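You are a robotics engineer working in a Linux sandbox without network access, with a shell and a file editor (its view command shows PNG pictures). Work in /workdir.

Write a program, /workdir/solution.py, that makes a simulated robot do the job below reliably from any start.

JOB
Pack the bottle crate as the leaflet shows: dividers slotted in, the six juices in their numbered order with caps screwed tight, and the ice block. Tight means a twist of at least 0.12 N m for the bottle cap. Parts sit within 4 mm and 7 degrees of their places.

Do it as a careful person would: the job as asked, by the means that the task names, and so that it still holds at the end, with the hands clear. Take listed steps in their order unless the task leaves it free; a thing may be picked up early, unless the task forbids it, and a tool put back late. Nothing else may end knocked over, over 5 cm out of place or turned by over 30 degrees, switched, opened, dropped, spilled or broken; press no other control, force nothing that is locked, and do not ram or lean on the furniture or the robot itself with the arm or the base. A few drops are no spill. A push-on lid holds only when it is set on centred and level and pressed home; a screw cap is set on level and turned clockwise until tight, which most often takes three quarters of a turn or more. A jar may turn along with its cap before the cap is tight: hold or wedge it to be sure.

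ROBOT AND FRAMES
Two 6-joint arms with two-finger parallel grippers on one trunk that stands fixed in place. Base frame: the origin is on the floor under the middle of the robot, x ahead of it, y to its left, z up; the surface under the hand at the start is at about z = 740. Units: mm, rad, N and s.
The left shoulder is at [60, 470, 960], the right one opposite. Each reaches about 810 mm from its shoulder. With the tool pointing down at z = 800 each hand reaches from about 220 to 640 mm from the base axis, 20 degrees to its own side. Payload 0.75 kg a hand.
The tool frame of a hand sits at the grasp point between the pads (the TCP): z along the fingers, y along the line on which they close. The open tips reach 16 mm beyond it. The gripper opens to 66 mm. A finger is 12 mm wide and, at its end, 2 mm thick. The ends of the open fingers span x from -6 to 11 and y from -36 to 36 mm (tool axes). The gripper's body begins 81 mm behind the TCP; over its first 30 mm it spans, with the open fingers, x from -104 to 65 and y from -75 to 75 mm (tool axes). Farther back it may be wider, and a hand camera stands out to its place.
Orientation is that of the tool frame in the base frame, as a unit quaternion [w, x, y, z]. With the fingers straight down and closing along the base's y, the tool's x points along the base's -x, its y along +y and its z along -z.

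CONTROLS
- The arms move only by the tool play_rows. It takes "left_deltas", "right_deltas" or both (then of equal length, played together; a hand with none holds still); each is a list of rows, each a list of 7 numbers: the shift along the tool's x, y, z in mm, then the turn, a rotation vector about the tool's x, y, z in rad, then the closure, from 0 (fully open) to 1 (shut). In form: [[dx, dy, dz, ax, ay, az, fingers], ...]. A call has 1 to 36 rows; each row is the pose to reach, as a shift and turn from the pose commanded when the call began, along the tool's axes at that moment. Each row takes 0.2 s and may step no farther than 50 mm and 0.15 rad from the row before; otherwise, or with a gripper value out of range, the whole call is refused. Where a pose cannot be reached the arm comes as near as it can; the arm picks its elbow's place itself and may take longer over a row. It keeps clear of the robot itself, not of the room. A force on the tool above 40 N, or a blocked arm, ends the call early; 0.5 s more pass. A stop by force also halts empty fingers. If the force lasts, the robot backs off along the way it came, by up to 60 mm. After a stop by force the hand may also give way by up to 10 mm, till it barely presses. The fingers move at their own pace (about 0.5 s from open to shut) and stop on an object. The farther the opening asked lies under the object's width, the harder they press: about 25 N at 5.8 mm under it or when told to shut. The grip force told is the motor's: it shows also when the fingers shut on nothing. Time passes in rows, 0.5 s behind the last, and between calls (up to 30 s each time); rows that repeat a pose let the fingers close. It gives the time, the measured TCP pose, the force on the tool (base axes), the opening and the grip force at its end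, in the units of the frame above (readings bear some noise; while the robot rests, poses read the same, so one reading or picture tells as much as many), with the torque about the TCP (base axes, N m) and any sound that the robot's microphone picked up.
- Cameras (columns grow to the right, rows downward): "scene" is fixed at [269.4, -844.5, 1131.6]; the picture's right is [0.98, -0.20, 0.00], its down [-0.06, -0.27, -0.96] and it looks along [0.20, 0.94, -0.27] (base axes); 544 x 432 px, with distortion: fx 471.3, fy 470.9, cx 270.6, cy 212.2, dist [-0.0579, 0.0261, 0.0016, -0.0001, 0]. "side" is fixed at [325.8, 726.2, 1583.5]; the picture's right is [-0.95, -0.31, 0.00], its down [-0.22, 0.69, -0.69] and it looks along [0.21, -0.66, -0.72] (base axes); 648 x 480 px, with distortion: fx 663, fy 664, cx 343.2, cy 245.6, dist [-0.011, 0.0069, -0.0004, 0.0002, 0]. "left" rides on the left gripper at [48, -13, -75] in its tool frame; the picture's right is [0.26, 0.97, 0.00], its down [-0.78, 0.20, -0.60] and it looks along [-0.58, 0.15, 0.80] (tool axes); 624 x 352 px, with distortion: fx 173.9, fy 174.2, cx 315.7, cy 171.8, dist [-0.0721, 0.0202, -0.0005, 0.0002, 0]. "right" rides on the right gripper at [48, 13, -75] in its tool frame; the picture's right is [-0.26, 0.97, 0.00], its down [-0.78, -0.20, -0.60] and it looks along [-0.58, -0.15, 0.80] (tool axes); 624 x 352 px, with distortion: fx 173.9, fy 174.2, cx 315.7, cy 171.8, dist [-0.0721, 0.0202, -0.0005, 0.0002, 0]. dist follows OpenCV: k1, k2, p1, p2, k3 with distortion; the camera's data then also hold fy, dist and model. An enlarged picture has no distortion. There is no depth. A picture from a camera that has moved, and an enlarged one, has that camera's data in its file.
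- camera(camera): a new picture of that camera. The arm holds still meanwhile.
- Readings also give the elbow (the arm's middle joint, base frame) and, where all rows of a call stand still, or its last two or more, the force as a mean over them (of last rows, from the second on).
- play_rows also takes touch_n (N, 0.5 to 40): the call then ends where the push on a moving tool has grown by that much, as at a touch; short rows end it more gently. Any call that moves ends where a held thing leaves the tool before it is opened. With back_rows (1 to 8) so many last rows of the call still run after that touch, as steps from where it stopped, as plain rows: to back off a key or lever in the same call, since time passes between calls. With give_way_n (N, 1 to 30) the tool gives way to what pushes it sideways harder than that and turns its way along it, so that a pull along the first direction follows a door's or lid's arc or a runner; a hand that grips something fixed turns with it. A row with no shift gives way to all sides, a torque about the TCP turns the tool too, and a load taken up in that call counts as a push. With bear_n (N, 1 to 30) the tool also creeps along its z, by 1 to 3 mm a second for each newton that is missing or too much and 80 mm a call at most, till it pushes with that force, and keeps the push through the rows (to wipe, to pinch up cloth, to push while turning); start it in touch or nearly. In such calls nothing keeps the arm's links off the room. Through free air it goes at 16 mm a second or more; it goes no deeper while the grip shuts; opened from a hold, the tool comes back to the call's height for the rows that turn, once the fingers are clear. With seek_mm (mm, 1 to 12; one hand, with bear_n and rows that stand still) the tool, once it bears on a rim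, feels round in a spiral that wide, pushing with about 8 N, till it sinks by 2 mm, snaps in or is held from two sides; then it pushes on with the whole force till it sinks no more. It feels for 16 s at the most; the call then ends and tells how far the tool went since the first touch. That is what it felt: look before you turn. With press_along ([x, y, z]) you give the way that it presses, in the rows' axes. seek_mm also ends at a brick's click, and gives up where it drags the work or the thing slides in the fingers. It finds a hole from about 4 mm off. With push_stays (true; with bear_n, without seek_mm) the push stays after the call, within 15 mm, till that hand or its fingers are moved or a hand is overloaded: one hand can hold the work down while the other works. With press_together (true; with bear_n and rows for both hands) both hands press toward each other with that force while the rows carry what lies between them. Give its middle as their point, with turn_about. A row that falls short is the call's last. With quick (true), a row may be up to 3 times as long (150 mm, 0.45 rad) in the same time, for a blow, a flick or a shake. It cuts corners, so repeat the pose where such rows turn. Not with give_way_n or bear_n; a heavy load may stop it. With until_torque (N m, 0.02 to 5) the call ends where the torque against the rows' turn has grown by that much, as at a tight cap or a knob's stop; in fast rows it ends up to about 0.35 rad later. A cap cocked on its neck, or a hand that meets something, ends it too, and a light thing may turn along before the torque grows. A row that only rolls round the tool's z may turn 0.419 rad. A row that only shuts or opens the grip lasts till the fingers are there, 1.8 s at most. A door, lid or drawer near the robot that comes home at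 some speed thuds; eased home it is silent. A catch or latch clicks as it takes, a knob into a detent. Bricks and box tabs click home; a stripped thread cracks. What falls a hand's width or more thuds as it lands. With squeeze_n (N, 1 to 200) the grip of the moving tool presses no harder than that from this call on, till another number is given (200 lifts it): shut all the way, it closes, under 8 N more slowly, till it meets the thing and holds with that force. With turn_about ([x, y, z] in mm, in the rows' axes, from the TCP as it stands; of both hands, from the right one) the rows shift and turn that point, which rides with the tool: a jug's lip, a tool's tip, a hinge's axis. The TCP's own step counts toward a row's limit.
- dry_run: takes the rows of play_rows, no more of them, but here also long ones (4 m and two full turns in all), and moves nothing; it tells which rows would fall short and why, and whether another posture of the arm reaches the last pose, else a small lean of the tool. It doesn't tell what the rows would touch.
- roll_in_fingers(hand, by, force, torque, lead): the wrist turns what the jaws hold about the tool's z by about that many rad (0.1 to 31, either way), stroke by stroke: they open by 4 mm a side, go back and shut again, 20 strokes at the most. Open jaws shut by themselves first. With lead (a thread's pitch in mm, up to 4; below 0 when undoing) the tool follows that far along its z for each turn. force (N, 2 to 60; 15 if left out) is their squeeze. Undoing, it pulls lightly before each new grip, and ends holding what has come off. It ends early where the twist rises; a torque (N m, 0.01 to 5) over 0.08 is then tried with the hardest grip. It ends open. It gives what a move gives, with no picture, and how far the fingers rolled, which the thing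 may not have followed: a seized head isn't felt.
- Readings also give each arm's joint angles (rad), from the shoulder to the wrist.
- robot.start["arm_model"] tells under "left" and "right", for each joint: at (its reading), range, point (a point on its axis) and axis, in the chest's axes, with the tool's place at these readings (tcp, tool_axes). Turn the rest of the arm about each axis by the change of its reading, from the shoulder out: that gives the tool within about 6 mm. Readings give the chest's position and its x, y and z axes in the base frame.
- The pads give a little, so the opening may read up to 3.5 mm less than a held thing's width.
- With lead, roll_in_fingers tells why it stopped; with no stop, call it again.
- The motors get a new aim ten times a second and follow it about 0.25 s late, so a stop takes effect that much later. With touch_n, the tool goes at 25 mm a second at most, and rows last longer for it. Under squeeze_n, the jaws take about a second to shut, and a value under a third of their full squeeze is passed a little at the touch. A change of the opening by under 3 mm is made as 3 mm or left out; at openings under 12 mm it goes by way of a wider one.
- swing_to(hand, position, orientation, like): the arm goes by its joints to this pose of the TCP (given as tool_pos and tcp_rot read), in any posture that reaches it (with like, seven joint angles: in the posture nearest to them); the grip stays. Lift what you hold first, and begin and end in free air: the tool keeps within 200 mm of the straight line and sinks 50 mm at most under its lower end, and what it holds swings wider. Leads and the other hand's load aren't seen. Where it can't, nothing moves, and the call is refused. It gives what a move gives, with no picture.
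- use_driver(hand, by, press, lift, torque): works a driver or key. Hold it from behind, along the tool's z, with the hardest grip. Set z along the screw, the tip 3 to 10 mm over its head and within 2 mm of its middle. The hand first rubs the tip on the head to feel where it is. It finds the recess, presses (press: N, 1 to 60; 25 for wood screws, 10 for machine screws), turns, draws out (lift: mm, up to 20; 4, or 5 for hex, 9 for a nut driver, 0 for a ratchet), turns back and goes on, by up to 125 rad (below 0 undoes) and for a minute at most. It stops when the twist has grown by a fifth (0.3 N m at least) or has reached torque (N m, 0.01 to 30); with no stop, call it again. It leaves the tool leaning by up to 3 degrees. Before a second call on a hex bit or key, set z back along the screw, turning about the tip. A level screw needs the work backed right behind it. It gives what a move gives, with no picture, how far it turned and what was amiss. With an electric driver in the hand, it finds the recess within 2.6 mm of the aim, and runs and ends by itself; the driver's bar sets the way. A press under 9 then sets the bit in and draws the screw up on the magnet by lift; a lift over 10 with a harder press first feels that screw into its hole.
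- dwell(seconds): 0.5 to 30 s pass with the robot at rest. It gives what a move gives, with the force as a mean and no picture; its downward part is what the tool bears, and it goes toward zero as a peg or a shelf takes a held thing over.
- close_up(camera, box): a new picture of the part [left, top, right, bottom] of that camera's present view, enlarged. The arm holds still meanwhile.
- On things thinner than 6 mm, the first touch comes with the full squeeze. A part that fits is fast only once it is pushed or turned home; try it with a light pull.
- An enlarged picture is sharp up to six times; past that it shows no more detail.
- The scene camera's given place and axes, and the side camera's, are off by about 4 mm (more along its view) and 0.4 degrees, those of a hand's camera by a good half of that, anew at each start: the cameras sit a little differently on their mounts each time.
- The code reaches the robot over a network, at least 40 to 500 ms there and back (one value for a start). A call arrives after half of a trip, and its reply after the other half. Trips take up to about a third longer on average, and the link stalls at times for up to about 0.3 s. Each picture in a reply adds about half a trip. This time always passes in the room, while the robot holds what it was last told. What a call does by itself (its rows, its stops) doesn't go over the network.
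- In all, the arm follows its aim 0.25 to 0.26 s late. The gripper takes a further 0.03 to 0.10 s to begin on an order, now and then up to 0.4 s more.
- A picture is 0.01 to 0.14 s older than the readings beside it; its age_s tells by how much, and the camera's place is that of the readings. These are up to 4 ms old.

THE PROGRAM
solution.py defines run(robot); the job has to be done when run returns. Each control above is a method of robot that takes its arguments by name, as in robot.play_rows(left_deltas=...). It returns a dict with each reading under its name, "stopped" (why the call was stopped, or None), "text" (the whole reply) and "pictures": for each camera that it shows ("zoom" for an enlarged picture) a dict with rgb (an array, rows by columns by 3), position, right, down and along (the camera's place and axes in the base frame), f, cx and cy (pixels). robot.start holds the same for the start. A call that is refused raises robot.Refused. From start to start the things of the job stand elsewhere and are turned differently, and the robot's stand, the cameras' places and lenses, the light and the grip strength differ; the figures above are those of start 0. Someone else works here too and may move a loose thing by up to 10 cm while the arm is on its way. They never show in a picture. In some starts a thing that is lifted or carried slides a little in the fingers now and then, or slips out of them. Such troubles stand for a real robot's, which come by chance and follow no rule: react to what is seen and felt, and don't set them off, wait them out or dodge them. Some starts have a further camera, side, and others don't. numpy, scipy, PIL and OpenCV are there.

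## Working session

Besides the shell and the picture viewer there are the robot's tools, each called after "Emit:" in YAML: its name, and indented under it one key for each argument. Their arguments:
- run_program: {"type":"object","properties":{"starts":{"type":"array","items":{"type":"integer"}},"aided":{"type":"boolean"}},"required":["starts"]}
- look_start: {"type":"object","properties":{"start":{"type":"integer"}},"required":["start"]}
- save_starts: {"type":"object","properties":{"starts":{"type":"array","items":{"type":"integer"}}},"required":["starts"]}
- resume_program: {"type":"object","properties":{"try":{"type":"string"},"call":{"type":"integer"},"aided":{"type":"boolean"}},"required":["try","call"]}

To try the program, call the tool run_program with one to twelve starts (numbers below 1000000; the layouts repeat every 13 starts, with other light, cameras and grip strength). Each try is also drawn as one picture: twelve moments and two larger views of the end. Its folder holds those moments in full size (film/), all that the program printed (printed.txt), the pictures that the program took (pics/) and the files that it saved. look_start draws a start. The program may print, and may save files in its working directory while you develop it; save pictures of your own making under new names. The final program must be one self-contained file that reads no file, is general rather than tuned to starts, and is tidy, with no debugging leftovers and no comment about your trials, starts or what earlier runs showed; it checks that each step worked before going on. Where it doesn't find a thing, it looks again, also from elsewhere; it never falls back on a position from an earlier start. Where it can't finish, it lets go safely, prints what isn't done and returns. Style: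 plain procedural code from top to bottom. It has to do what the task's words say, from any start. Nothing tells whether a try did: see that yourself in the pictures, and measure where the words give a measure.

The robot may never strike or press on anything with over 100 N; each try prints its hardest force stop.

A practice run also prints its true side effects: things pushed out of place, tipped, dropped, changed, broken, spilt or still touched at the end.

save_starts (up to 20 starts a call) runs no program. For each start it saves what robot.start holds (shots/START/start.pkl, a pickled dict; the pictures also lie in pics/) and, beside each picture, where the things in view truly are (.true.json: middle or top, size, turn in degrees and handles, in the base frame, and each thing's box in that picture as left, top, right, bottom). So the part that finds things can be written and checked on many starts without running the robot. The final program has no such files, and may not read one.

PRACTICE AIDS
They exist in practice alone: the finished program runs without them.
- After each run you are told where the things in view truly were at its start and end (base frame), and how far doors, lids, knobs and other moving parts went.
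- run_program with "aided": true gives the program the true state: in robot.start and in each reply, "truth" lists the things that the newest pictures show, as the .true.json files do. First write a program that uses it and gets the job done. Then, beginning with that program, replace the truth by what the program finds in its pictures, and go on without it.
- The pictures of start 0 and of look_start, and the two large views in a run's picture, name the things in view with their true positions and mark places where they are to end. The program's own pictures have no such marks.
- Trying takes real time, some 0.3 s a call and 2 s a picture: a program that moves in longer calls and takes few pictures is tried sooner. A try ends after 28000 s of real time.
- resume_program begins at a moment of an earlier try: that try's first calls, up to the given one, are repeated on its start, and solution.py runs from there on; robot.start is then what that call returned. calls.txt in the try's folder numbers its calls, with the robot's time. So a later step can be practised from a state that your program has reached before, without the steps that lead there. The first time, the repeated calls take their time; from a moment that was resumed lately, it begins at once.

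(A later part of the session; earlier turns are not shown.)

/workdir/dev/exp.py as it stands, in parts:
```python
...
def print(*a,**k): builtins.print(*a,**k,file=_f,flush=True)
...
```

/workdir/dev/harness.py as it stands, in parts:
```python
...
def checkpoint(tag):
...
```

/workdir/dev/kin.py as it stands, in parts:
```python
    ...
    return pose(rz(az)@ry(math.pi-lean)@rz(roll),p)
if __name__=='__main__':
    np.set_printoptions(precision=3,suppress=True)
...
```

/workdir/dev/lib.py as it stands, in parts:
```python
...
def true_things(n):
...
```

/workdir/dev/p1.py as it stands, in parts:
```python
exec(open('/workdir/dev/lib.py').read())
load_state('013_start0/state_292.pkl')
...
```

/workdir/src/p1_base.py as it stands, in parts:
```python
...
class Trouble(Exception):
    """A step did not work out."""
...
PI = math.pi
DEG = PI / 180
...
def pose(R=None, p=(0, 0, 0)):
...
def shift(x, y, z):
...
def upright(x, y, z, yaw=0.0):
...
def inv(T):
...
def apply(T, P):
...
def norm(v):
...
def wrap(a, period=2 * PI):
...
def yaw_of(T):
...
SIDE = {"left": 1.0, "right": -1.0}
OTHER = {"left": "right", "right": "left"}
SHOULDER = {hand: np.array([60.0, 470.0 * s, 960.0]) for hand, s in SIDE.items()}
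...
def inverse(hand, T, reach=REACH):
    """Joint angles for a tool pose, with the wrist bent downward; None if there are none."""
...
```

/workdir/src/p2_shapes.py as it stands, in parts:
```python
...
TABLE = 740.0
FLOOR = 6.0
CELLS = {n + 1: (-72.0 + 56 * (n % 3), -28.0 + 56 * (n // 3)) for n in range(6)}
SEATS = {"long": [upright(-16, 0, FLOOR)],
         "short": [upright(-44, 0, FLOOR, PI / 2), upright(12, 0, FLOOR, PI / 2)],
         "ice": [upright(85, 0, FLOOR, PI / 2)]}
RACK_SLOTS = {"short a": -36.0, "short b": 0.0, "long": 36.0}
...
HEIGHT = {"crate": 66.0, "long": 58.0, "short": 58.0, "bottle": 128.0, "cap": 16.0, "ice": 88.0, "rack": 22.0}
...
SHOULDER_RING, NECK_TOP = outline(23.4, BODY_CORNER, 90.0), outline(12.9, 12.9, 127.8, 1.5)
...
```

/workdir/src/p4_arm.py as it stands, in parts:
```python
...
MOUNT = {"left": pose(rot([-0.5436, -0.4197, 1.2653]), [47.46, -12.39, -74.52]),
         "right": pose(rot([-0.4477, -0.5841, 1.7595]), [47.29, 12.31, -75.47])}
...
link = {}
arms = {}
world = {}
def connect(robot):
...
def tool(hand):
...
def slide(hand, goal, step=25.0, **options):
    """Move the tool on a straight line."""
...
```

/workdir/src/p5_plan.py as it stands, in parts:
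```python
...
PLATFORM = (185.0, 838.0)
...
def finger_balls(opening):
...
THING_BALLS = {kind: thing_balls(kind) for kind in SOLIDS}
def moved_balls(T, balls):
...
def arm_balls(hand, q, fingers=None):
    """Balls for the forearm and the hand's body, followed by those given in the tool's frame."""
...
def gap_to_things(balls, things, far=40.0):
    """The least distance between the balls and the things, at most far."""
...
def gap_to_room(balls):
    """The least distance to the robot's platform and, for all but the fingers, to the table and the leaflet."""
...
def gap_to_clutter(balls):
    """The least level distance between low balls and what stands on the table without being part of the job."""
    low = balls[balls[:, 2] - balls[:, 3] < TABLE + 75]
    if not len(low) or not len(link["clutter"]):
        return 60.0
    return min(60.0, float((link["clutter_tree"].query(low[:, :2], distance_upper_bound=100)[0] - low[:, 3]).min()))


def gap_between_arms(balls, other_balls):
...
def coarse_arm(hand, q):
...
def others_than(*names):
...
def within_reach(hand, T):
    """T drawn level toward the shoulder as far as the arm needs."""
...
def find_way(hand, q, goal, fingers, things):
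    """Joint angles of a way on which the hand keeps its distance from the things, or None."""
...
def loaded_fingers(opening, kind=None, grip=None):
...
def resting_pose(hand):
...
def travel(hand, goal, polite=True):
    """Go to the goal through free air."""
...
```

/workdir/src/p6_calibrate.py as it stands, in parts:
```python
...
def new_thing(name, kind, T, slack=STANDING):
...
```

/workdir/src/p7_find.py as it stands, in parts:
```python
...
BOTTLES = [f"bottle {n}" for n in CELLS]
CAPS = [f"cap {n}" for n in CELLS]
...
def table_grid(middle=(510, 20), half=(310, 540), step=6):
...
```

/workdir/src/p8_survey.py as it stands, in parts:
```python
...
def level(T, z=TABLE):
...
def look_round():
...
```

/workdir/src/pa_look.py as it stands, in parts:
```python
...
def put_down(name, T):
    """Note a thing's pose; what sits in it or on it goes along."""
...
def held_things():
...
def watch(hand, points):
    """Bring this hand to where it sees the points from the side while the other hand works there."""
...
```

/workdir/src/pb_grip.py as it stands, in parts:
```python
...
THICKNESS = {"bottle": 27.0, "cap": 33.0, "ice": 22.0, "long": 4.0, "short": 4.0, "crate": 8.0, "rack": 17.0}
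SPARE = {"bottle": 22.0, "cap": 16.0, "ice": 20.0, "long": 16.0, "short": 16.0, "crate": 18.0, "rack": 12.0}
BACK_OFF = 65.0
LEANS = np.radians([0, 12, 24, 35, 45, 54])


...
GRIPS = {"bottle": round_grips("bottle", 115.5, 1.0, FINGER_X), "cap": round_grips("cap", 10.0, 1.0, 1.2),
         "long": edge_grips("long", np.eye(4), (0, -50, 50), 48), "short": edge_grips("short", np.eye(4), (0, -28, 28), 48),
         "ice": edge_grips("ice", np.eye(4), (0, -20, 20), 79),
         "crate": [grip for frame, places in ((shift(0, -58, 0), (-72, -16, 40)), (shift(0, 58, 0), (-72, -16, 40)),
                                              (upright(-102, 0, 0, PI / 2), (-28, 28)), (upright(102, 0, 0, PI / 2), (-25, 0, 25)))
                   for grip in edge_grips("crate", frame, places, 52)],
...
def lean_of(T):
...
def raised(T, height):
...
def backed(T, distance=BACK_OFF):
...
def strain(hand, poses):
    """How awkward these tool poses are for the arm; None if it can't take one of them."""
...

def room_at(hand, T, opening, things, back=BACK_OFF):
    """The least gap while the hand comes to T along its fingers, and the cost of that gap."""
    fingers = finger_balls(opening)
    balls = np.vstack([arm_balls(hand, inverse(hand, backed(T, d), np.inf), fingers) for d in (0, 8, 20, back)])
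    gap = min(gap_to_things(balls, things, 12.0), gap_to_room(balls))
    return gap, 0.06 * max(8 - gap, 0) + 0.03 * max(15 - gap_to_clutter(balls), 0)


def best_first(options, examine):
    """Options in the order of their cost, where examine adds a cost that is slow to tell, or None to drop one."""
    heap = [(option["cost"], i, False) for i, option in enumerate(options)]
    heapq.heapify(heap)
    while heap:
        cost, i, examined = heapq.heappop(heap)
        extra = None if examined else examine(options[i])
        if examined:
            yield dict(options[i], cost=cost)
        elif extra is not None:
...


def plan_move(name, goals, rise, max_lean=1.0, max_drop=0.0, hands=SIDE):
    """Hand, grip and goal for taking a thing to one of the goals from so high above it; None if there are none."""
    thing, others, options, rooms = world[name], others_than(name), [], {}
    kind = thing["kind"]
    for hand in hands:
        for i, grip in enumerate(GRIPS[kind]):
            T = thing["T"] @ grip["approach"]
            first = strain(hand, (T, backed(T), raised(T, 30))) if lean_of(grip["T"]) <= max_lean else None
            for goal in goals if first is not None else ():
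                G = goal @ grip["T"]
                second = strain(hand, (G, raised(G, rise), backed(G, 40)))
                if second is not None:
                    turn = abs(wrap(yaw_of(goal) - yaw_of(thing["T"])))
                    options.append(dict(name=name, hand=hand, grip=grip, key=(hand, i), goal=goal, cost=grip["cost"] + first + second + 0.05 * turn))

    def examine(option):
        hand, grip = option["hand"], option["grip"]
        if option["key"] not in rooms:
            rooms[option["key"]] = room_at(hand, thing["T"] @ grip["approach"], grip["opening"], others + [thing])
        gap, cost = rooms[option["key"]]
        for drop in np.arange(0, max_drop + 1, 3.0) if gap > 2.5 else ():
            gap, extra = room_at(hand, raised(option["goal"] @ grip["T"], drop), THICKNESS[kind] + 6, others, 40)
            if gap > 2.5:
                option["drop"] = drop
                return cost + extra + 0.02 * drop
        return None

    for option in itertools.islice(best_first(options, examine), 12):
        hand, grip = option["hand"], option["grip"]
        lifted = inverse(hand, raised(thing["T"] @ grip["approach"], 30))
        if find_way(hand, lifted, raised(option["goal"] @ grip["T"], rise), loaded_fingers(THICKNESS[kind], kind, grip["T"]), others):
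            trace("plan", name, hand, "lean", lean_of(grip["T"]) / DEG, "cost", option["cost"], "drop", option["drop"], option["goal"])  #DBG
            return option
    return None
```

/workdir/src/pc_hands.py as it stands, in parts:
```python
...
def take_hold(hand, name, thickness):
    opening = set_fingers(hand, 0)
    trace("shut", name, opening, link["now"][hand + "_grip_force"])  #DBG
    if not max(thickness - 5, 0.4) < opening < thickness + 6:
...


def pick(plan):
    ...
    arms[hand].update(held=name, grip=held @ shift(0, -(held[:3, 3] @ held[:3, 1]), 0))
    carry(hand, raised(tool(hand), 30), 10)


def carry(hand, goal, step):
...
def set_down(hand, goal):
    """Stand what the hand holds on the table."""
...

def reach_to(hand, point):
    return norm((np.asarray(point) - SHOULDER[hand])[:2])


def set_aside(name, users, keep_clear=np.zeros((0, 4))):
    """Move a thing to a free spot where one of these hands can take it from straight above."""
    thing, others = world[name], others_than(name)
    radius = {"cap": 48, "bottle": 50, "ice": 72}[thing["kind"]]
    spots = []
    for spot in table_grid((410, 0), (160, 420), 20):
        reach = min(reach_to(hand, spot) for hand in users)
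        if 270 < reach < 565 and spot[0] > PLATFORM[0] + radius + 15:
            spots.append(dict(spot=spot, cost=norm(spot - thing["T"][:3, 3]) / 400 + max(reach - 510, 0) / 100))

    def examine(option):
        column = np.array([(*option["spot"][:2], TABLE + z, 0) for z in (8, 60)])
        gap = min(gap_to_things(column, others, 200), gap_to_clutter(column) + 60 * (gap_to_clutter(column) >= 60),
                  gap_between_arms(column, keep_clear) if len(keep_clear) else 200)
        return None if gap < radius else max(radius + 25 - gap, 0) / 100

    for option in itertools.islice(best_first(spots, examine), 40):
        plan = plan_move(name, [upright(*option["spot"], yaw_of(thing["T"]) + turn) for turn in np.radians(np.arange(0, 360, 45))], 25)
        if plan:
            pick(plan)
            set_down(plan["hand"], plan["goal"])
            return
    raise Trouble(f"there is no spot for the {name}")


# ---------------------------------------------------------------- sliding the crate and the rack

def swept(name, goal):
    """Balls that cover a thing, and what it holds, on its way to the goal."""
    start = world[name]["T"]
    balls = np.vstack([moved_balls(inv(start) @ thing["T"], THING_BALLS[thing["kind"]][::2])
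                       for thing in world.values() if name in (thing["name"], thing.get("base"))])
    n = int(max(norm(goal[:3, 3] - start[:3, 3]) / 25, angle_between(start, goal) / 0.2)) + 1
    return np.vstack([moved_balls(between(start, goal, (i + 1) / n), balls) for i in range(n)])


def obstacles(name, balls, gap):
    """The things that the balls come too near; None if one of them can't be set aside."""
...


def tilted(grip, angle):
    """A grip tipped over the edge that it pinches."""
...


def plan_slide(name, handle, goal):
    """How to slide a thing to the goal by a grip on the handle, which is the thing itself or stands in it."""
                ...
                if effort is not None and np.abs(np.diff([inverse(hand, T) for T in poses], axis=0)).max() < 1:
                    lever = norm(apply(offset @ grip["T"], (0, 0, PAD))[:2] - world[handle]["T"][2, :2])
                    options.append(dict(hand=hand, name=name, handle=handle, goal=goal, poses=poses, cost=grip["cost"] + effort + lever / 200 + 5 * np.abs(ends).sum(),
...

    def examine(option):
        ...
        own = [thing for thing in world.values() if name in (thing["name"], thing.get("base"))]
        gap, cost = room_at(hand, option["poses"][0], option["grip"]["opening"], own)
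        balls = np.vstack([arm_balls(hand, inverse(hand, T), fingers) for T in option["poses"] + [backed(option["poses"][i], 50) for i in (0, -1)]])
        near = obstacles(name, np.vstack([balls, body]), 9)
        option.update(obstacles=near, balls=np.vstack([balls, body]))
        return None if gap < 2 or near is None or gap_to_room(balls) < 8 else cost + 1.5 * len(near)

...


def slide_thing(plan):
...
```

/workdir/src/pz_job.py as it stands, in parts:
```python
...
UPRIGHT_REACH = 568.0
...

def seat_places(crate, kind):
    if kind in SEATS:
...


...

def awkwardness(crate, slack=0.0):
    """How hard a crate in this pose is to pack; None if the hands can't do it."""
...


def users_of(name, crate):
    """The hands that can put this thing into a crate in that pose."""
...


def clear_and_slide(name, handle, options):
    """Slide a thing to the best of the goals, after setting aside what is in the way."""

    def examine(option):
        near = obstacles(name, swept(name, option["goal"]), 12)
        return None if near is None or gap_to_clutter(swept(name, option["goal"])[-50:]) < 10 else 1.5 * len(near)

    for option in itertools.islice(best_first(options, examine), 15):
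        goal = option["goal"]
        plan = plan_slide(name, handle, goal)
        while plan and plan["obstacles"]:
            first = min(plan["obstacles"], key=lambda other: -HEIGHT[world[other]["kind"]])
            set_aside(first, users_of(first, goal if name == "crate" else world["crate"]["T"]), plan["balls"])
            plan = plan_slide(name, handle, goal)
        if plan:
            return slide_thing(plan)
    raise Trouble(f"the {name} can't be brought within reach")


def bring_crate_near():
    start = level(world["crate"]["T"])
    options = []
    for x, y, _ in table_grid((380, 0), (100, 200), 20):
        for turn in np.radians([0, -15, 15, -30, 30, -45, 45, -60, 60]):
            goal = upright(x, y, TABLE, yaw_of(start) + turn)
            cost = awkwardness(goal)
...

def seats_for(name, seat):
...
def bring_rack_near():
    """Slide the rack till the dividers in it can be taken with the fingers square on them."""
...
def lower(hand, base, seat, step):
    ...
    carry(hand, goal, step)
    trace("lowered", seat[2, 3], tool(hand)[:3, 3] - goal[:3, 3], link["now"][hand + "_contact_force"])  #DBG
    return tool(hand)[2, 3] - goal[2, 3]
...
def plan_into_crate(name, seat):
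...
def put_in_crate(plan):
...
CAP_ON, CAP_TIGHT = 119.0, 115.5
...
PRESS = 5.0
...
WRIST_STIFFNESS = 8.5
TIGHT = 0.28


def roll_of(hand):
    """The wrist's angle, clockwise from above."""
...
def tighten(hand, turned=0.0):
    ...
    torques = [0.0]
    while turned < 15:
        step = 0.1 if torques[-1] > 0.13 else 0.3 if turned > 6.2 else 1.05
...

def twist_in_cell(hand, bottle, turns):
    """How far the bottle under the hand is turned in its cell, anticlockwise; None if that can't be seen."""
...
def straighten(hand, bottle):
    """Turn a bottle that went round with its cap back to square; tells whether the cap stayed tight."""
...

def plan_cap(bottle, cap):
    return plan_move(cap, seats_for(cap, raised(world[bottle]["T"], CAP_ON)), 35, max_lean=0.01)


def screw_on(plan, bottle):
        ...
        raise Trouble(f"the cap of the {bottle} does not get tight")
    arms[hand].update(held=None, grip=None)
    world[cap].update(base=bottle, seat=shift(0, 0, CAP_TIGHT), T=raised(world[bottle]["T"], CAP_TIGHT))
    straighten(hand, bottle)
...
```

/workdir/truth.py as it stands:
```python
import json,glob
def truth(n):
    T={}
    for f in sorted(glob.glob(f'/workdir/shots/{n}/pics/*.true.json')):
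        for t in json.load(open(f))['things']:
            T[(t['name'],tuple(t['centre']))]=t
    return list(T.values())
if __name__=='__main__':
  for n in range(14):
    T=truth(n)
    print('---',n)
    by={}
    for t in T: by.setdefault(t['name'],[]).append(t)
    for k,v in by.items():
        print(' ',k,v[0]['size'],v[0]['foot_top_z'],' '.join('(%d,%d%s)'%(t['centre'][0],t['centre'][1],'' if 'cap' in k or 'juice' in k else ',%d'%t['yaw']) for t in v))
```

```bash
cd /workdir && python3 - <<'E'
p='src/pb_grip.py';s=open(p).read()
i=s.index('def room_at(');j=s.index('def best_first(')
s=s[:i]+'''def coming_to(hand, T, opening, back=BACK_OFF):
    """Balls that cover the arm while it comes to T along its fingers."""
    fingers = finger_balls(opening)
    return np.vstack([arm_balls(hand, inverse(hand, backed(T, d), np.inf), fingers) for d in (0, 8, 20, back)])


def is_loose(thing):
    return thing["kind"] in ("cap", "bottle", "ice") and not thing.get("base") and not thing.get("waiting")


def obstacles(balls, things, gap):
    """The things that the balls come too near, the tall ones first; None if one of them can't be set aside."""
    near = sorted((thing for thing in things if gap_to_things(balls, [thing], gap) < gap), key=lambda thing: -HEIGHT[thing["kind"]])
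    return [thing["name"] for thing in near] if all(map(is_loose, near)) else None


def crowding(balls, things):
    """The cost of the narrowest gap round the balls, and the things to be set aside first; None if there is no room."""
    near = obstacles(balls, things, 2.5)
    if near is None or gap_to_room(balls) < 2.5:
        return None
    gap = min(gap_to_things(balls, [thing for thing in things if thing["name"] not in near], 8.0), gap_to_room(balls))
    return 0.06 * (8 - gap) + 0.03 * max(15 - gap_to_clutter(balls), 0) + 2.0 * len(near), near


'''+s[j:]
i=s.index('def plan_move(')
s=s[:i]+'''def plan_move(name, goals, rise, max_lean=1.0, max_drop=0.0, hands=SIDE):
    """Hand, grip and goal for taking a thing to one of the goals from so high above it; None if there are none."""
    thing, others, options, starts = world[name], others_than(name), [], {}
    kind = thing["kind"]
    for hand in hands:
        for i, grip in enumerate(GRIPS[kind]):
            T = thing["T"] @ grip["approach"]
            first = strain(hand, (T, backed(T), raised(T, LIFT))) if lean_of(grip["T"]) <= max_lean else None
            for goal in goals if first is not None else ():
                G = goal @ grip["T"]
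                second = strain(hand, (G, raised(G, rise), backed(G, 45)))
                if second is not None:
                    turn = abs(wrap(yaw_of(goal) - yaw_of(thing["T"])))
                    options.append(dict(name=name, hand=hand, grip=grip, key=(hand, i), goal=goal, cost=grip["cost"] + first + second + 0.05 * turn))

    def examine(option):
        hand, grip = option["hand"], option["grip"]
        if option["key"] not in starts:
            balls = coming_to(hand, thing["T"] @ grip["approach"], grip["opening"])
            starts[option["key"]] = balls, crowding(balls, others + [dict(thing, waiting=True)])
        balls, first = starts[option["key"]]
        for drop in np.arange(0, max_drop + 1, 3.0) if first else ():
            at_goal = coming_to(hand, raised(option["goal"] @ grip["T"], drop), THICKNESS[kind] + (6 if drop else 10), 45)
            second = crowding(at_goal, others)
            if second:
                option.update(drop=drop, obstacles=first[1] + second[1], balls=np.vstack([balls, at_goal]))
                return first[0] + second[0] + 0.02 * drop
        return None

    for option in itertools.islice(best_first(options, examine), 12):
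        hand, grip = option["hand"], option["grip"]
        lifted = inverse(hand, raised(thing["T"] @ grip["approach"], LIFT))
        if find_way(hand, lifted, raised(option["goal"] @ grip["T"], rise), loaded_fingers(THICKNESS[kind], kind, grip["T"]),
                    others_than(name, *option["obstacles"])):
            trace("plan", name, hand, "lean", lean_of(grip["T"]) / DEG, "cost", option["cost"], "drop", option["drop"], option["goal"], option["obstacles"])  #DBG
            return option
    return None


'''
s=s.replace("BACK_OFF = 65.0\n","BACK_OFF = 65.0\nLIFT = 30.0\n")
open(p,'w').write(s)

p='src/pc_hands.py';s=open(p).read()
s=s.replace("carry(hand, raised(tool(hand), 30), 10)","carry(hand, within_reach(hand, raised(tool(hand), LIFT)), 10)")
i=s.index('def reach_to(');j=s.index('# ---------------------------------------------------------------- sliding the crate')
s=s[:i]+'''def reach_to(hand, point):
    return norm((np.asarray(point) - SHOULDER[hand])[:2])


def nearest_hand(point):
    return min(SIDE, key=lambda hand: reach_to(hand, point))


def seat_places(crate, kind):
    if kind in SEATS:
        return [apply(crate, seat[:3, 3]) for seat in SEATS[kind]]
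    return [apply(crate, (x, y, 0)) for x, y in CELLS.values()]


def users_of(name, crate):
    """The hands that can put this thing into a crate in that pose."""
    places = seat_places(crate, world[name]["kind"])
    if name in BOTTLES:
        place = places[BOTTLES.index(name)]
        return [hand for hand in SIDE if reach_to(hand, place) < 640 or hand == nearest_hand(place)]
    return [min(SIDE, key=lambda hand: sum(reach_to(hand, p) for p in places))]


def with_room(name, planner, crate):
    """The planner's plan for a thing, once all that is in its way has been set aside."""
    world[name]["waiting"] = True
    try:
        for _ in range(8):
            plan = planner()
            if plan is None or not plan["obstacles"]:
                return plan
            first = plan["obstacles"][0]
            set_aside(first, users_of(first, crate), crate, plan["balls"])
        return None
    finally:
        world[name]["waiting"] = False


def set_aside(name, users, crate, keep_clear=np.zeros((0, 4))):
    """Move a thing to a free spot, away from the crate's place, where one of these hands can take it from straight above."""
    thing, others = world[name], others_than(name) + [dict(name="place", kind="crate", T=crate)]
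    radius = {"cap": 48, "bottle": 52, "ice": 74}[thing["kind"]]
    spots = []
    for spot in table_grid((430, 0), (180, 460), 20):
        reach = min(reach_to(hand, spot) for hand in users)
        if 270 < reach < 565 and spot[0] > PLATFORM[0] + radius + 15 and norm(spot - thing["T"][:3, 3]) > 40:
            spots.append(dict(spot=spot, cost=norm(spot - thing["T"][:3, 3]) / 400 + max(reach - 510, 0) / 100))

    def examine(option):
        column = np.array([(*option["spot"][:2], TABLE + z, 0) for z in (8, 60, HEIGHT[thing["kind"]]) if z <= HEIGHT[thing["kind"]]])
        gap = min(gap_to_things(column, others, 200), gap_to_clutter(column), gap_between_arms(column, keep_clear) if len(keep_clear) else 200)
        return None if gap < radius else max(radius + 25 - gap, 0) / 100

    def planner():
        best = None
        for tried, option in enumerate(itertools.islice(best_first(spots, examine), 40)):
            plan = plan_move(name, [upright(*option["spot"], yaw_of(thing["T"]) + turn) for turn in np.radians(np.arange(0, 360, 45))], 25)
            best = plan if plan and (best is None or len(plan["obstacles"]) < len(best["obstacles"])) else best
            if best and (not best["obstacles"] or tried > 3):
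                break
        return best

    plan = with_room(name, planner, crate)
    if plan is None:
        raise Trouble(f"there is no spot for the {name}")
    pick(plan)
    set_down(plan["hand"], plan["goal"])


'''+s[j:]
i=s.index('def obstacles(');j=s.index('def tilted(')
s=s[:i]+'''def around(name):
    return [thing for thing in others_than(name) if thing.get("base") != name]


'''+s[j:]
s=s.replace('''[:2] - world[handle]["T"][2, :2])''','''[:2])''')
s=s.replace('''        gap, cost = room_at(hand, option["poses"][0], option["grip"]["opening"], own)
''','''        room = crowding(coming_to(hand, option["poses"][0], option["grip"]["opening"]), own)
''')
s=s.replace("near = obstacles(name, np.vstack([balls, body]), 9)","near = obstacles(np.vstack([balls, body]), around(name), 9)")
s=s.replace("return None if gap < 2 or near is None or gap_to_room(balls) < 8 else cost + 1.5 * len(near)","return None if room is None or near is None or gap_to_room(balls) < 8 else room[0] + 1.5 * len(near)")
open(p,'w').write(s)

p='src/p5_plan.py';s=open(p).read()
s=s.replace('''        return 60.0
    return min(60.0, float((link["clutter_tree"].query(low[:, :2], distance_upper_bound=100)[0] - low[:, 3]).min()))''','''        return 120.0
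    return min(120.0, float((link["clutter_tree"].query(low[:, :2], distance_upper_bound=160)[0] - low[:, 3]).min()))''')
open(p,'w').write(s)

p='src/pz_job.py';s=open(p).read()
i=s.index('def seat_places(');j=s.index('def awkwardness(')
s=s[:i]+s[j:]
i=s.index('def users_of(');j=s.index('def bring_crate_near(')
s=s[:i]+'''def clear_and_slide(name, handle, options):
    """Slide a thing to the best of the goals, after setting aside what is in the way."""

    def examine(option):
        near = obstacles(swept(name, option["goal"]), around(name), 12)
        return None if near is None or gap_to_clutter(swept(name, option["goal"])) < 10 else 1.5 * len(near)

    for option in itertools.islice(best_first(options, examine), 15):
        goal = option["goal"]
        plan = with_room(name, lambda: plan_slide(name, handle, goal), goal if name == "crate" else world["crate"]["T"])
        if plan:
            return slide_thing(plan)
    raise Trouble(f"the {name} can't be brought within reach")


'''+s[j:]
s=s.replace('''    start = level(world["crate"]["T"])
    options = []
''','''    start = level(world["crate"]["T"])
    if awkwardness(start, 10) is not None:
        return
    options = []
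''')
i=s.index('def twist_in_cell(');j=s.index('def plan_cap(')
s=s[:i]+'''def straighten(hand):
    """A bottle turns along with its cap till it wedges in its cell; turn it back. Tells whether the cap stayed tight."""
    square = roll_of(hand) - WEDGED
    if twist(hand, -0.5 * WEDGED - 0.04, -0.6 * PRESS) < -0.11:
        return False
    return twist(hand, square - roll_of(hand)) > -0.11


'''+s[j:]
s=s.replace("TIGHT = 0.28\n","TIGHT = 0.28\nWEDGED = 19.5 * DEG\n")
s=s.replace("while turned < 15:","while turned < 21:")
s=s.replace('''def plan_cap(bottle, cap):
    return plan_move(cap, seats_for(cap, raised(world[bottle]["T"], CAP_ON)), 35, max_lean=0.01)
''','''def plan_cap(bottle, cap, hand):
    return plan_move(cap, seats_for(cap, raised(level(world[bottle]["T"], TABLE + FLOOR), CAP_ON)), 35, max_lean=0.01, hands=[hand])
''')
i=s.index('''    arms[hand].update(held=None, grip=None)
    world[cap].update(base=bottle''')
s=s[:i]+'''    for _ in range(3):
        if straighten(hand):
            break
        trace("RETIGHTEN")  #DBG
        twist(hand, 0.0, 0.6 * PRESS)
        tighten(hand, 7.5)
    arms[hand].update(held=None, grip=None)
    world[cap].update(base=bottle, seat=shift(0, 0, CAP_TIGHT), T=raised(world[bottle]["T"], CAP_TIGHT))
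    twist(hand, 0.0, -0.4 * PRESS)
    set_fingers(hand, THICKNESS["cap"] + 9)
    slide(hand, within_reach(hand, raised(tool(hand), 45)), 15)


# ---------------------------------------------------------------- the job

def packed(name):
    return world[name].get("base") == "crate"


def cap_of(bottle):
    return next((cap for cap in CAPS if world[cap].get("base") == bottle), None)


def pack(name, seat):
    """Put a thing in its seat; if no hand can do that in one go, bring the thing nearer first."""
    for last_try in (False, False, True):
        plan = with_room(name, lambda: plan_into_crate(name, seat), world["crate"]["T"])
        if plan or last_try:
            break
        if world[name].get("base") == "rack":
            bring_rack_near()
        else:
            set_aside(name, users_of(name, world["crate"]["T"]), world["crate"]["T"])
    if plan is None:
        raise Trouble(f"no hand can put the {name} in")
    put_in_crate(plan)
    checkpoint(name)  #DBG


def cap_next_bottle():
    """Cap the bottle and take the cap that leave the most choice for the rest."""
    def able(name):
        return [hand for hand in SIDE if reach_to(hand, world[name]["T"][:3, 3]) < UPRIGHT_REACH + 12] or [nearest_hand(world[name]["T"][:3, 3])]

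    def effort(choice):
        bottle, cap, hand = choice
        far = reach_to(hand, world[cap]["T"][:3, 3])
        return 5 * (far > UPRIGHT_REACH + 12) + 5 * (hand not in able(cap)) + len(able(bottle)) + 0.5 * len(able(cap)) + far / 1000

    choices = sorted(((bottle, cap, hand) for bottle in BOTTLES if not cap_of(bottle) for hand in able(bottle)
                      for cap in CAPS if not world[cap].get("base")), key=effort)
    plans = ((plan_cap(*choice), choice) for choice in choices if effort(choice) < 5)
    bottle, cap, hand = next((choice for plan, choice in plans if plan and not plan["obstacles"]), choices[0])
    for last_try in (False, False, True):
        plan = with_room(cap, lambda: plan_cap(bottle, cap, hand), world["crate"]["T"])
        if plan or last_try:
            break
        set_aside(cap, [hand], world["crate"]["T"])
    if plan is None:
        raise Trouble(f"no hand can cap the {bottle}")
    screw_on(plan, bottle)
    checkpoint(cap)  #DBG


def pack_crate():
    """All the steps that are not done yet, in the leaflet's order."""
    for name, seat in zip(("long", "short b", "short a"), SEATS["long"] + SEATS["short"]):
        if not packed(name):
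            bring_crate_near()
            pack(name, seat)
    for name, (x, y) in zip(BOTTLES, CELLS.values()):
        if not packed(name):
            pack(name, shift(x, y, FLOOR))
    while not all(map(cap_of, BOTTLES)):
        cap_next_bottle()
    if not packed("ice"):
        pack("ice", SEATS["ice"][0])


def run(robot):
    connect(robot)
    look_round()
    checkpoint("survey")  #DBG
    pack_crate()
    for hand in SIDE:
        travel(hand, resting_pose(hand))
'''
open(p,'w').write(s)
E
cat > dev/mock.py <<'E'
exec(open('/workdir/dev/lib.py').read())
import traceback
VERB=False
M={}
_t=trace
def trace(*a):
    if VERB and a[0] in('plan','slide'): _t('   ',*a)
def note(*a): M['log'].append(' '.join(str(x) for x in a)); VERB and print(*a)
def joints(hand): return M['q'][hand].copy()
def width(hand): return M['w'][hand]
def fix_aim(hand): pass
def follow(hand,path,**o):
    fn=sys._getframe(1).f_code.co_name
    if fn=='slide': fn=sys._getframe(2).f_code.co_name
    arm=arms[hand]; held=arm['held']
    M['w'][hand]=max(M['w'][hand],0) if arm['closure']==1 else 66*(1-arm['closure'])
    fingers=finger_balls(width(hand))
    if fn!='slide_thing':
      for q in path:
        b=arm_balls(hand,q,fingers); g=min(gap_to_things(b,others_than()),gap_to_room(b))
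        if g<1 and not M.get('gripping'): note('HIT',fn,hand,'%.1f'%g,[t['name'] for t in others_than() if gap_to_things(b,[t])<1]); break
    for q in path:
        g=gap_between_arms(coarse_arm(hand,q),coarse_arm(OTHER[hand],joints(OTHER[hand])))
        if g<5: note('ARMS',fn,hand,'%.0f'%g); break
    M['rows']+=len(path)+3.5
    M['q'][hand]=path[-1]
def set_fingers(hand,opening,**o):
    arms[hand]['closure']=1-opening/66; M['w'][hand]=opening; M['rows']+=6; return opening
def take_hold(hand,name,thickness):
    arms[hand]['closure']=1;M['w'][hand]=thickness; M['picks'].append(name.replace('bottle ','b').replace('cap ','c').replace('short ','s')+hand[0].upper()+'%d'%round(lean_of(tool(hand))/DEG))
def look_at(hand,name): return True
def look_into_crate(hand,points):
    w=watch(OTHER[hand],points); M['watch'].append(int(w))
    if not w: note('unwatched',arms[hand]['held'])
def measure_held(hand,over_crate=False,bottle=None):
    points = apply(held_things()[0]["T"], THING_BALLS[held_things()[0]["kind"]][::3, :3])
    if bottle: points = np.vstack([points, apply(world[bottle]["T"], NECK_TOP[::2, :3])])
    if over_crate: look_into_crate(hand,points)
    return True
def seat_error(hand,name,seat): return np.eye(4)
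def twist(hand,angle,sink=0.0):
    q=joints(hand); qs=[]
    for f in np.linspace(0,1,int(abs(angle)/0.39)+2): p=q.copy(); p[5]-=SIDE[hand]*angle*f; qs.append(p)
    follow(hand,qs); return 0
def tighten(hand,turned=0): twist(hand,5.2);twist(hand,-2.2);M['rows']+=150;return 8
def layout(n):
    rng=np.random.default_rng(n); world.clear(); k={'bottle':0,'cap':0}; tt=true_things(n%13)
    for t in tt:
        if t['kind'] in k: k[t['kind']]+=1; t['name']='%s %d'%(t['kind'],k[t['kind']])
        else: t['name']=t['kind']
        if t['kind'] not in('long','short'): world[t['name']]=t
    L=[t for t in tt if t['kind']=='long'][0]['T']; S=[t for t in tt if t['kind']=='short'][0]['T']
    if (inv(L)@S)[1,3]>0: L=L@upright(0,0,0,PI)
    world['rack']=new_thing('rack','rack',L@shift(0,-36,-6)); world['rack']['home']=world['rack']['T']
    for name,y in RACK_SLOTS.items(): world[name]=dict(new_thing(name,name.split()[0],world['rack']['T']@shift(0,y,6)),base='rack',seat=shift(0,y,6))
    def free(name,T):
        b=moved_balls(T,THING_BALLS[name.split()[0]]); return gap_to_things(b,[t for t in others_than(name) if t.get('base')!=name])>12 and b[:,0].min()>215 and b[:,0].max()<760
    while 'cap 6' not in world:
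        T=upright(rng.uniform(260,660),rng.uniform(-300,100),740)
        if free('cap 6',T): world['cap 6']=new_thing('cap 6','cap',T)
    if n>=13:
        for name in rng.permutation(BOTTLES+CAPS+['ice','crate','rack']):
            for _ in range(20):
                T=upright(*rng.uniform(-50,50,2),0)@world[name]['T']@upright(0,0,0,rng.uniform(-1,1)*(0.2 if name in('crate','rack') else 3))
                if free(name,T) and (name!='rack' or T[0,3]<670): put_down(str(name),T); break
    link.update(clutter=np.zeros((0,3)),now={h+'_contact_force':0 for h in SIDE}|{h+'_grip_force':0 for h in SIDE})
    M.update(q={},w={},log=[],rows=0,picks=[],watch=[])
    for h in SIDE:
        arms[h]=dict(offset=np.zeros(6),mount=MOUNT[h],closure=0,held=None,grip=None,aim_known=True); M['q'][h]=inverse(h,resting_pose(h)); M['w'][h]=66
if __name__=='__main__':
  args=sys.argv[1:]
  if 'v' in args: VERB=True; args.remove('v')
  for n in ([int(a) for a in args] if len(args)!=1 or '-' not in args[0] else range(*map(int,args[0].split('-')))):
    layout(n); t=time.process_time(); res='ok'; c0=world['crate']['T']
    try:
        pack_crate()
        for hand in SIDE: travel(hand, resting_pose(hand))
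    except Trouble as e: res='FAIL '+str(e); VERB and traceback.print_exc()
    c=world['crate']['T'];r=inv(world['rack']['home'])@world['rack']['T']
    from collections import Counter
    print(n,res,'cpu %.0f sim %.0f'%(time.process_time()-t,M['rows']*.2),'crate (%.0f,%.0f,%.0f)'%(*c[:2,3],yaw_of(c)/DEG),'rack %.0f/%.0f'%(norm(r[:3,3]),yaw_of(r)/DEG),len(M['picks']),' '.join(M['picks']),dict(Counter(M['log'])),flush=True)
E
(timeout 550 python3 dev/mock.py 0-7 > /tmp/a.txt 2>&1 &  timeout 550 python3 dev/mock.py 7-13 > /tmp/b.txt 2>&1; wait); cat /tmp/a.txt /tmp/b.txt | cut -c1-520
```

```text
0 FAIL there is no spot for the cap 4 cpu 19 sim 613 crate (340,-40,-81) rack 54/-24 18 c2R0 c3R12 crateL0 saR24 longR12 sbR12 saR12 b1L0 b2L35 b3L24 b4L12 b5L12 b6L24 c6R0 c3R0 c2R0 c1R0 c5R0 {"HIT twist right 0.0 ['cap 6']": 1, "HIT twist right 0.0 ['cap 3']": 1, "HIT twist right 0.0 ['cap 2']": 1, "HIT twist right 0.0 ['cap 1']": 1, "HIT twist right 0.0 ['cap 5']": 1}
1 ok cpu 19 sim 734 crate (320,0,114) rack 0/0 19 crateR0 longR12 sbR0 saR0 b1L24 b2R35 b3L0 b4L45 b5L24 b6L0 c5R0 c2R0 c6L0 c3R0 c1R0 c4L24 c4L0 iceR45 iceL0 {'unwatched short b': 2, "HIT twist right 0.0 ['cap 5']": 1, "HIT twist right 0.0 ['cap 2']": 1, "HIT twist left 0.0 ['cap 6']": 1, "HIT twist right 0.0 ['cap 3']": 1, "HIT twist right 0.0 ['cap 1']": 1, "HIT twist left 0.0 ['cap 4']": 1}
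2 ok cpu 24 sim 726 crate (300,0,-80) rack 84/0 22 b1L0 c5L12 crateR0 saR0 longR0 sbR0 saR0 b1L0 b2L0 b3L12 b4L35 b5L12 b6L45 b6L12 c5L0 c2R0 c4R0 c6R0 c3R0 c1R0 iceR54 iceR0 {'unwatched short b': 2, 'unwatched bottle 5': 2, 'unwatched bottle 6': 1, 'unwatched cap 5': 1, "HIT twist left 0.0 ['cap 5']": 1, "HIT twist right 0.0 ['cap 2']": 1, "HIT twist right 0.0 ['cap 4']": 1, "HIT twist right 0.0 ['cap 6']": 1, "HIT twist right 0.0 ['cap 3']": 1, "HIT twist right 0.0 ['cap 1']": 1}
3 ok cpu 26 sim 753 crate (300,-40,-89) rack 0/0 22 b5L0 c1R0 c4R0 c5R0 crateR0 longR24 sbR12 saR0 b1L35 b2L0 b3L24 b4L0 b5L12 b6L24 c1R0 c6R0 c2R0 c3R0 c5R0 c4R0 iceR54 iceR0 {'unwatched bottle 2': 1, 'unwatched bottle 4': 1, 'unwatched bottle 6': 1, "HIT twist right 0.0 ['cap 1']": 1, "HIT twist right 0.0 ['cap 6']": 1, "HIT twist right 0.0 ['cap 2']": 1, "HIT twist right 0.0 ['cap 3']": 1, "HIT twist right 0.0 ['cap 5']": 1, "HIT twist right 0.0 ['cap 4']": 1}
4 ok cpu 18 sim 743 crate (320,-20,-113) rack 49/-24 21 c3R0 crateL12 saR24 longR12 sbR0 saR0 b1L12 b2L0 b3L12 b4L0 b5L24 b6L24 c2R0 c4L0 c5L0 c3R0 c6R35 c6R0 c1L35 c1L0 iceR0 {"HIT twist right 0.0 ['cap 2']": 1, "HIT twist left 0.0 ['cap 4']": 1, "HIT twist left 0.0 ['cap 5']": 1, "HIT twist right 0.0 ['cap 3']": 1, "HIT twist right 0.0 ['cap 6']": 1, "HIT twist left 0.0 ['cap 1']": 1}
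5 ok cpu 24 sim 746 crate (320,-60,-92) rack 38/-24 22 b5L0 c3R0 crateL0 saR12 longR12 sbR12 saR0 b1L35 b2L12 b3L24 b4L12 b5L24 b6L35 c3R0 c5R0 c6R0 c2R0 c1R0 c4R24 c4R0 iceR45 iceR0 {'unwatched short b': 2, 'unwatched short a': 2, "HIT twist right 0.0 ['cap 3']": 1, "HIT twist right 0.0 ['cap 5']": 1, "HIT twist right 0.0 ['cap 6']": 1, "HIT twist right 0.0 ['cap 2']": 1, "HIT twist right 0.0 ['cap 1']": 1, 'unwatched cap 4': 1, "HIT twist right 0.0 ['cap 4']": 1}
6 ok cpu 26 sim 737 crate (300,-20,-82) rack 0/0 22 b2L0 c1R0 c2R0 crateR0 longR24 sbR0 saR0 b1L0 b2L0 b3L12 b4L0 b5L12 b6L24 c2R0 c3R0 c1R0 c5R0 c6R0 c4L35 c4L0 iceR12 iceR0 {'unwatched bottle 4': 2, 'unwatched bottle 5': 2, "HIT twist right 0.0 ['cap 2']": 1, "HIT twist right 0.0 ['cap 3']": 1, "HIT twist right 0.0 ['cap 1']": 1, "HIT twist right 0.0 ['cap 5']": 1, "HIT twist right 0.0 ['cap 6']": 1, "HIT twist left 0.0 ['cap 4']": 1}
7 ok cpu 29 sim 796 crate (300,0,-90) rack 152/0 24 b3L0 c1L12 c4L0 c5L0 crateL0 saR18 longR0 sbR0 saR0 b1L0 b2L0 b3L12 b4L0 b5L35 b6L12 c4L0 c5L0 c1L0 c2R0 c6R0 c3R24 c3R0 iceL45 iceR0 {'unwatched short b': 2, "HIT twist left 0.0 ['cap 4']": 1, "HIT twist left 0.0 ['cap 5']": 1, "HIT twist left 0.0 ['cap 1']": 1, "HIT twist right 0.0 ['cap 2']": 1, "HIT twist right 0.0 ['cap 6']": 1, "HIT twist right 0.0 ['cap 3']": 1, 'unwatched ice': 1}
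8 FAIL no hand can cap the bottle 1 cpu 20 sim 662 crate (320,-20,-95) rack 0/0 20 b3L0 c6R0 crateL12 longR0 sbR0 saR0 b1L0 b2L0 b3L12 b4L12 b5L12 b6L24 c1R0 c3R0 c2R0 c6R0 c4L45 c4L0 c5R35 c5R0 {'unwatched short b': 1, "HIT twist right 0.0 ['cap 1']": 1, "HIT twist right 0.0 ['cap 3']": 1, "HIT twist right 0.0 ['cap 2']": 1, 'unwatched cap 6': 2, "HIT twist right 0.0 ['cap 6']": 1, "HIT twist left 0.0 ['cap 4']": 1}
Traceback (most recent call last):
  File "/workdir/dev/mock.py", line 76, in <module>
    pack_crate()
    ~~~~~~~~~~^^
  File "/workdir/src/pz_job.py", line 318, in pack_crate
    bring_crate_near()
    ~~~~~~~~~~~~~~~~^^
  File "/workdir/src/pz_job.py", line 49, in bring_crate_near
    clear_and_slide("crate", "crate", options)
    ~~~~~~~~~~~~~~~^^^^^^^^^^^^^^^^^^^^^^^^^^^
  File "/workdir/src/pz_job.py", line 32, in clear_and_slide
    plan = with_room(name, lambda: plan_slide(name, handle, goal), goal if name == "crate" else world["crate"]["T"])
  File "/workdir/src/pc_hands.py", line 104, in with_room
    set_aside(first, users_of(first, crate), crate, plan["balls"])
    ~~~~~~~~~^^^^^^^^^^^^^^^^^^^^^^^^^^^^^^^^^^^^^^^^^^^^^^^^^^^^^
  File "/workdir/src/pc_hands.py", line 137, in set_aside
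    pick(plan)
    ~~~~^^^^^^
  File "/workdir/src/pc_hands.py", line 35, in pick
    take_hold(hand, name, THICKNESS[thing["kind"]])
    ~~~~~~~~~^^^^^^^^^^^^^^^^^^^^^^^^^^^^^^^^^^^^^^
  File "/workdir/dev/mock.py", line 30, in take_hold
    arms[hand]['closure']=1;M['w'][hand]=thickness; M['picks'].append(name.replace('bottle ','b').replace('cap ','c').replace('short ','s')+hand[0].upper()+'%d'%round(lean_of(tool(hand))/DEG))
                                                                                                                                                                       ~~~~~~~^^^^^^^^^^^^
  File "/workdir/src/pb_grip.py", line 43, in lean_of
    return PI - tilt_of(T)
                ~~~~~~~^^^
  File "/workdir/src/p1_base.py", line 101, in tilt_of
    return math.acos(min(1.0, T[2, 2]))
           ~~~~~~~~~^^^^^^^^^^^^^^^^^^^
ValueError: math domain error
```

```bash
cd /workdir; ls; wc -l src/*.py dev/*.py; cat build.py
```

```text
build.py
dev
dump.py
dump2.py
m.png
mont.py
o.sh
pics
runs
shots
solution.py
src
start0
truth.py
   157 src/p1_base.py
   170 src/p2_shapes.py
   190 src/p3_fit.py
   175 src/p4_arm.py
   197 src/p5_plan.py
    78 src/p6_calibrate.py
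   113 src/p7_find.py
   111 src/p8_survey.py
   188 src/pa_look.py
   141 src/pb_grip.py
   209 src/pc_hands.py
   335 src/pz_job.py
     8 dev/c1.py
    20 dev/c2.py
     8 dev/c3.py
    18 dev/d1.py
    82 dev/exp.py
    14 dev/f1.py
    41 dev/f2.py
    17 dev/fit1.py
    26 dev/fit2.py
    10 dev/fit3.py
     9 dev/g1.py
    10 dev/g2.py
    18 dev/grid.py
    69 dev/harness.py
    20 dev/k1.py
    54 dev/kin.py
    46 dev/lib.py
     4 dev/m1.py
    10 dev/m2.py
    39 dev/m3.py
    81 dev/mock.py
     5 dev/p1.py
     5 dev/t1.py
     7 dev/t2.py
     6 dev/t3.py
     4 dev/v1.py
    11 dev/v2.py
    89 dev/vis0.py
  2795 total
import glob,sys,re
src=''.join(open(f).read() for f in sorted(glob.glob('/workdir/src/p*.py')))
if len(sys.argv)>1 and sys.argv[1]=='final':
    src=''.join(l for l in src.splitlines(True) if '#DBG' not in l)
else:
    src+=open('/workdir/dev/harness.py').read()
    if len(sys.argv)>1: src+=open(sys.argv[1]).read()
compile(src,'solution.py','exec')
open('/workdir/solution.py','w').write(src);print(len(src.splitlines()),'lines')
```

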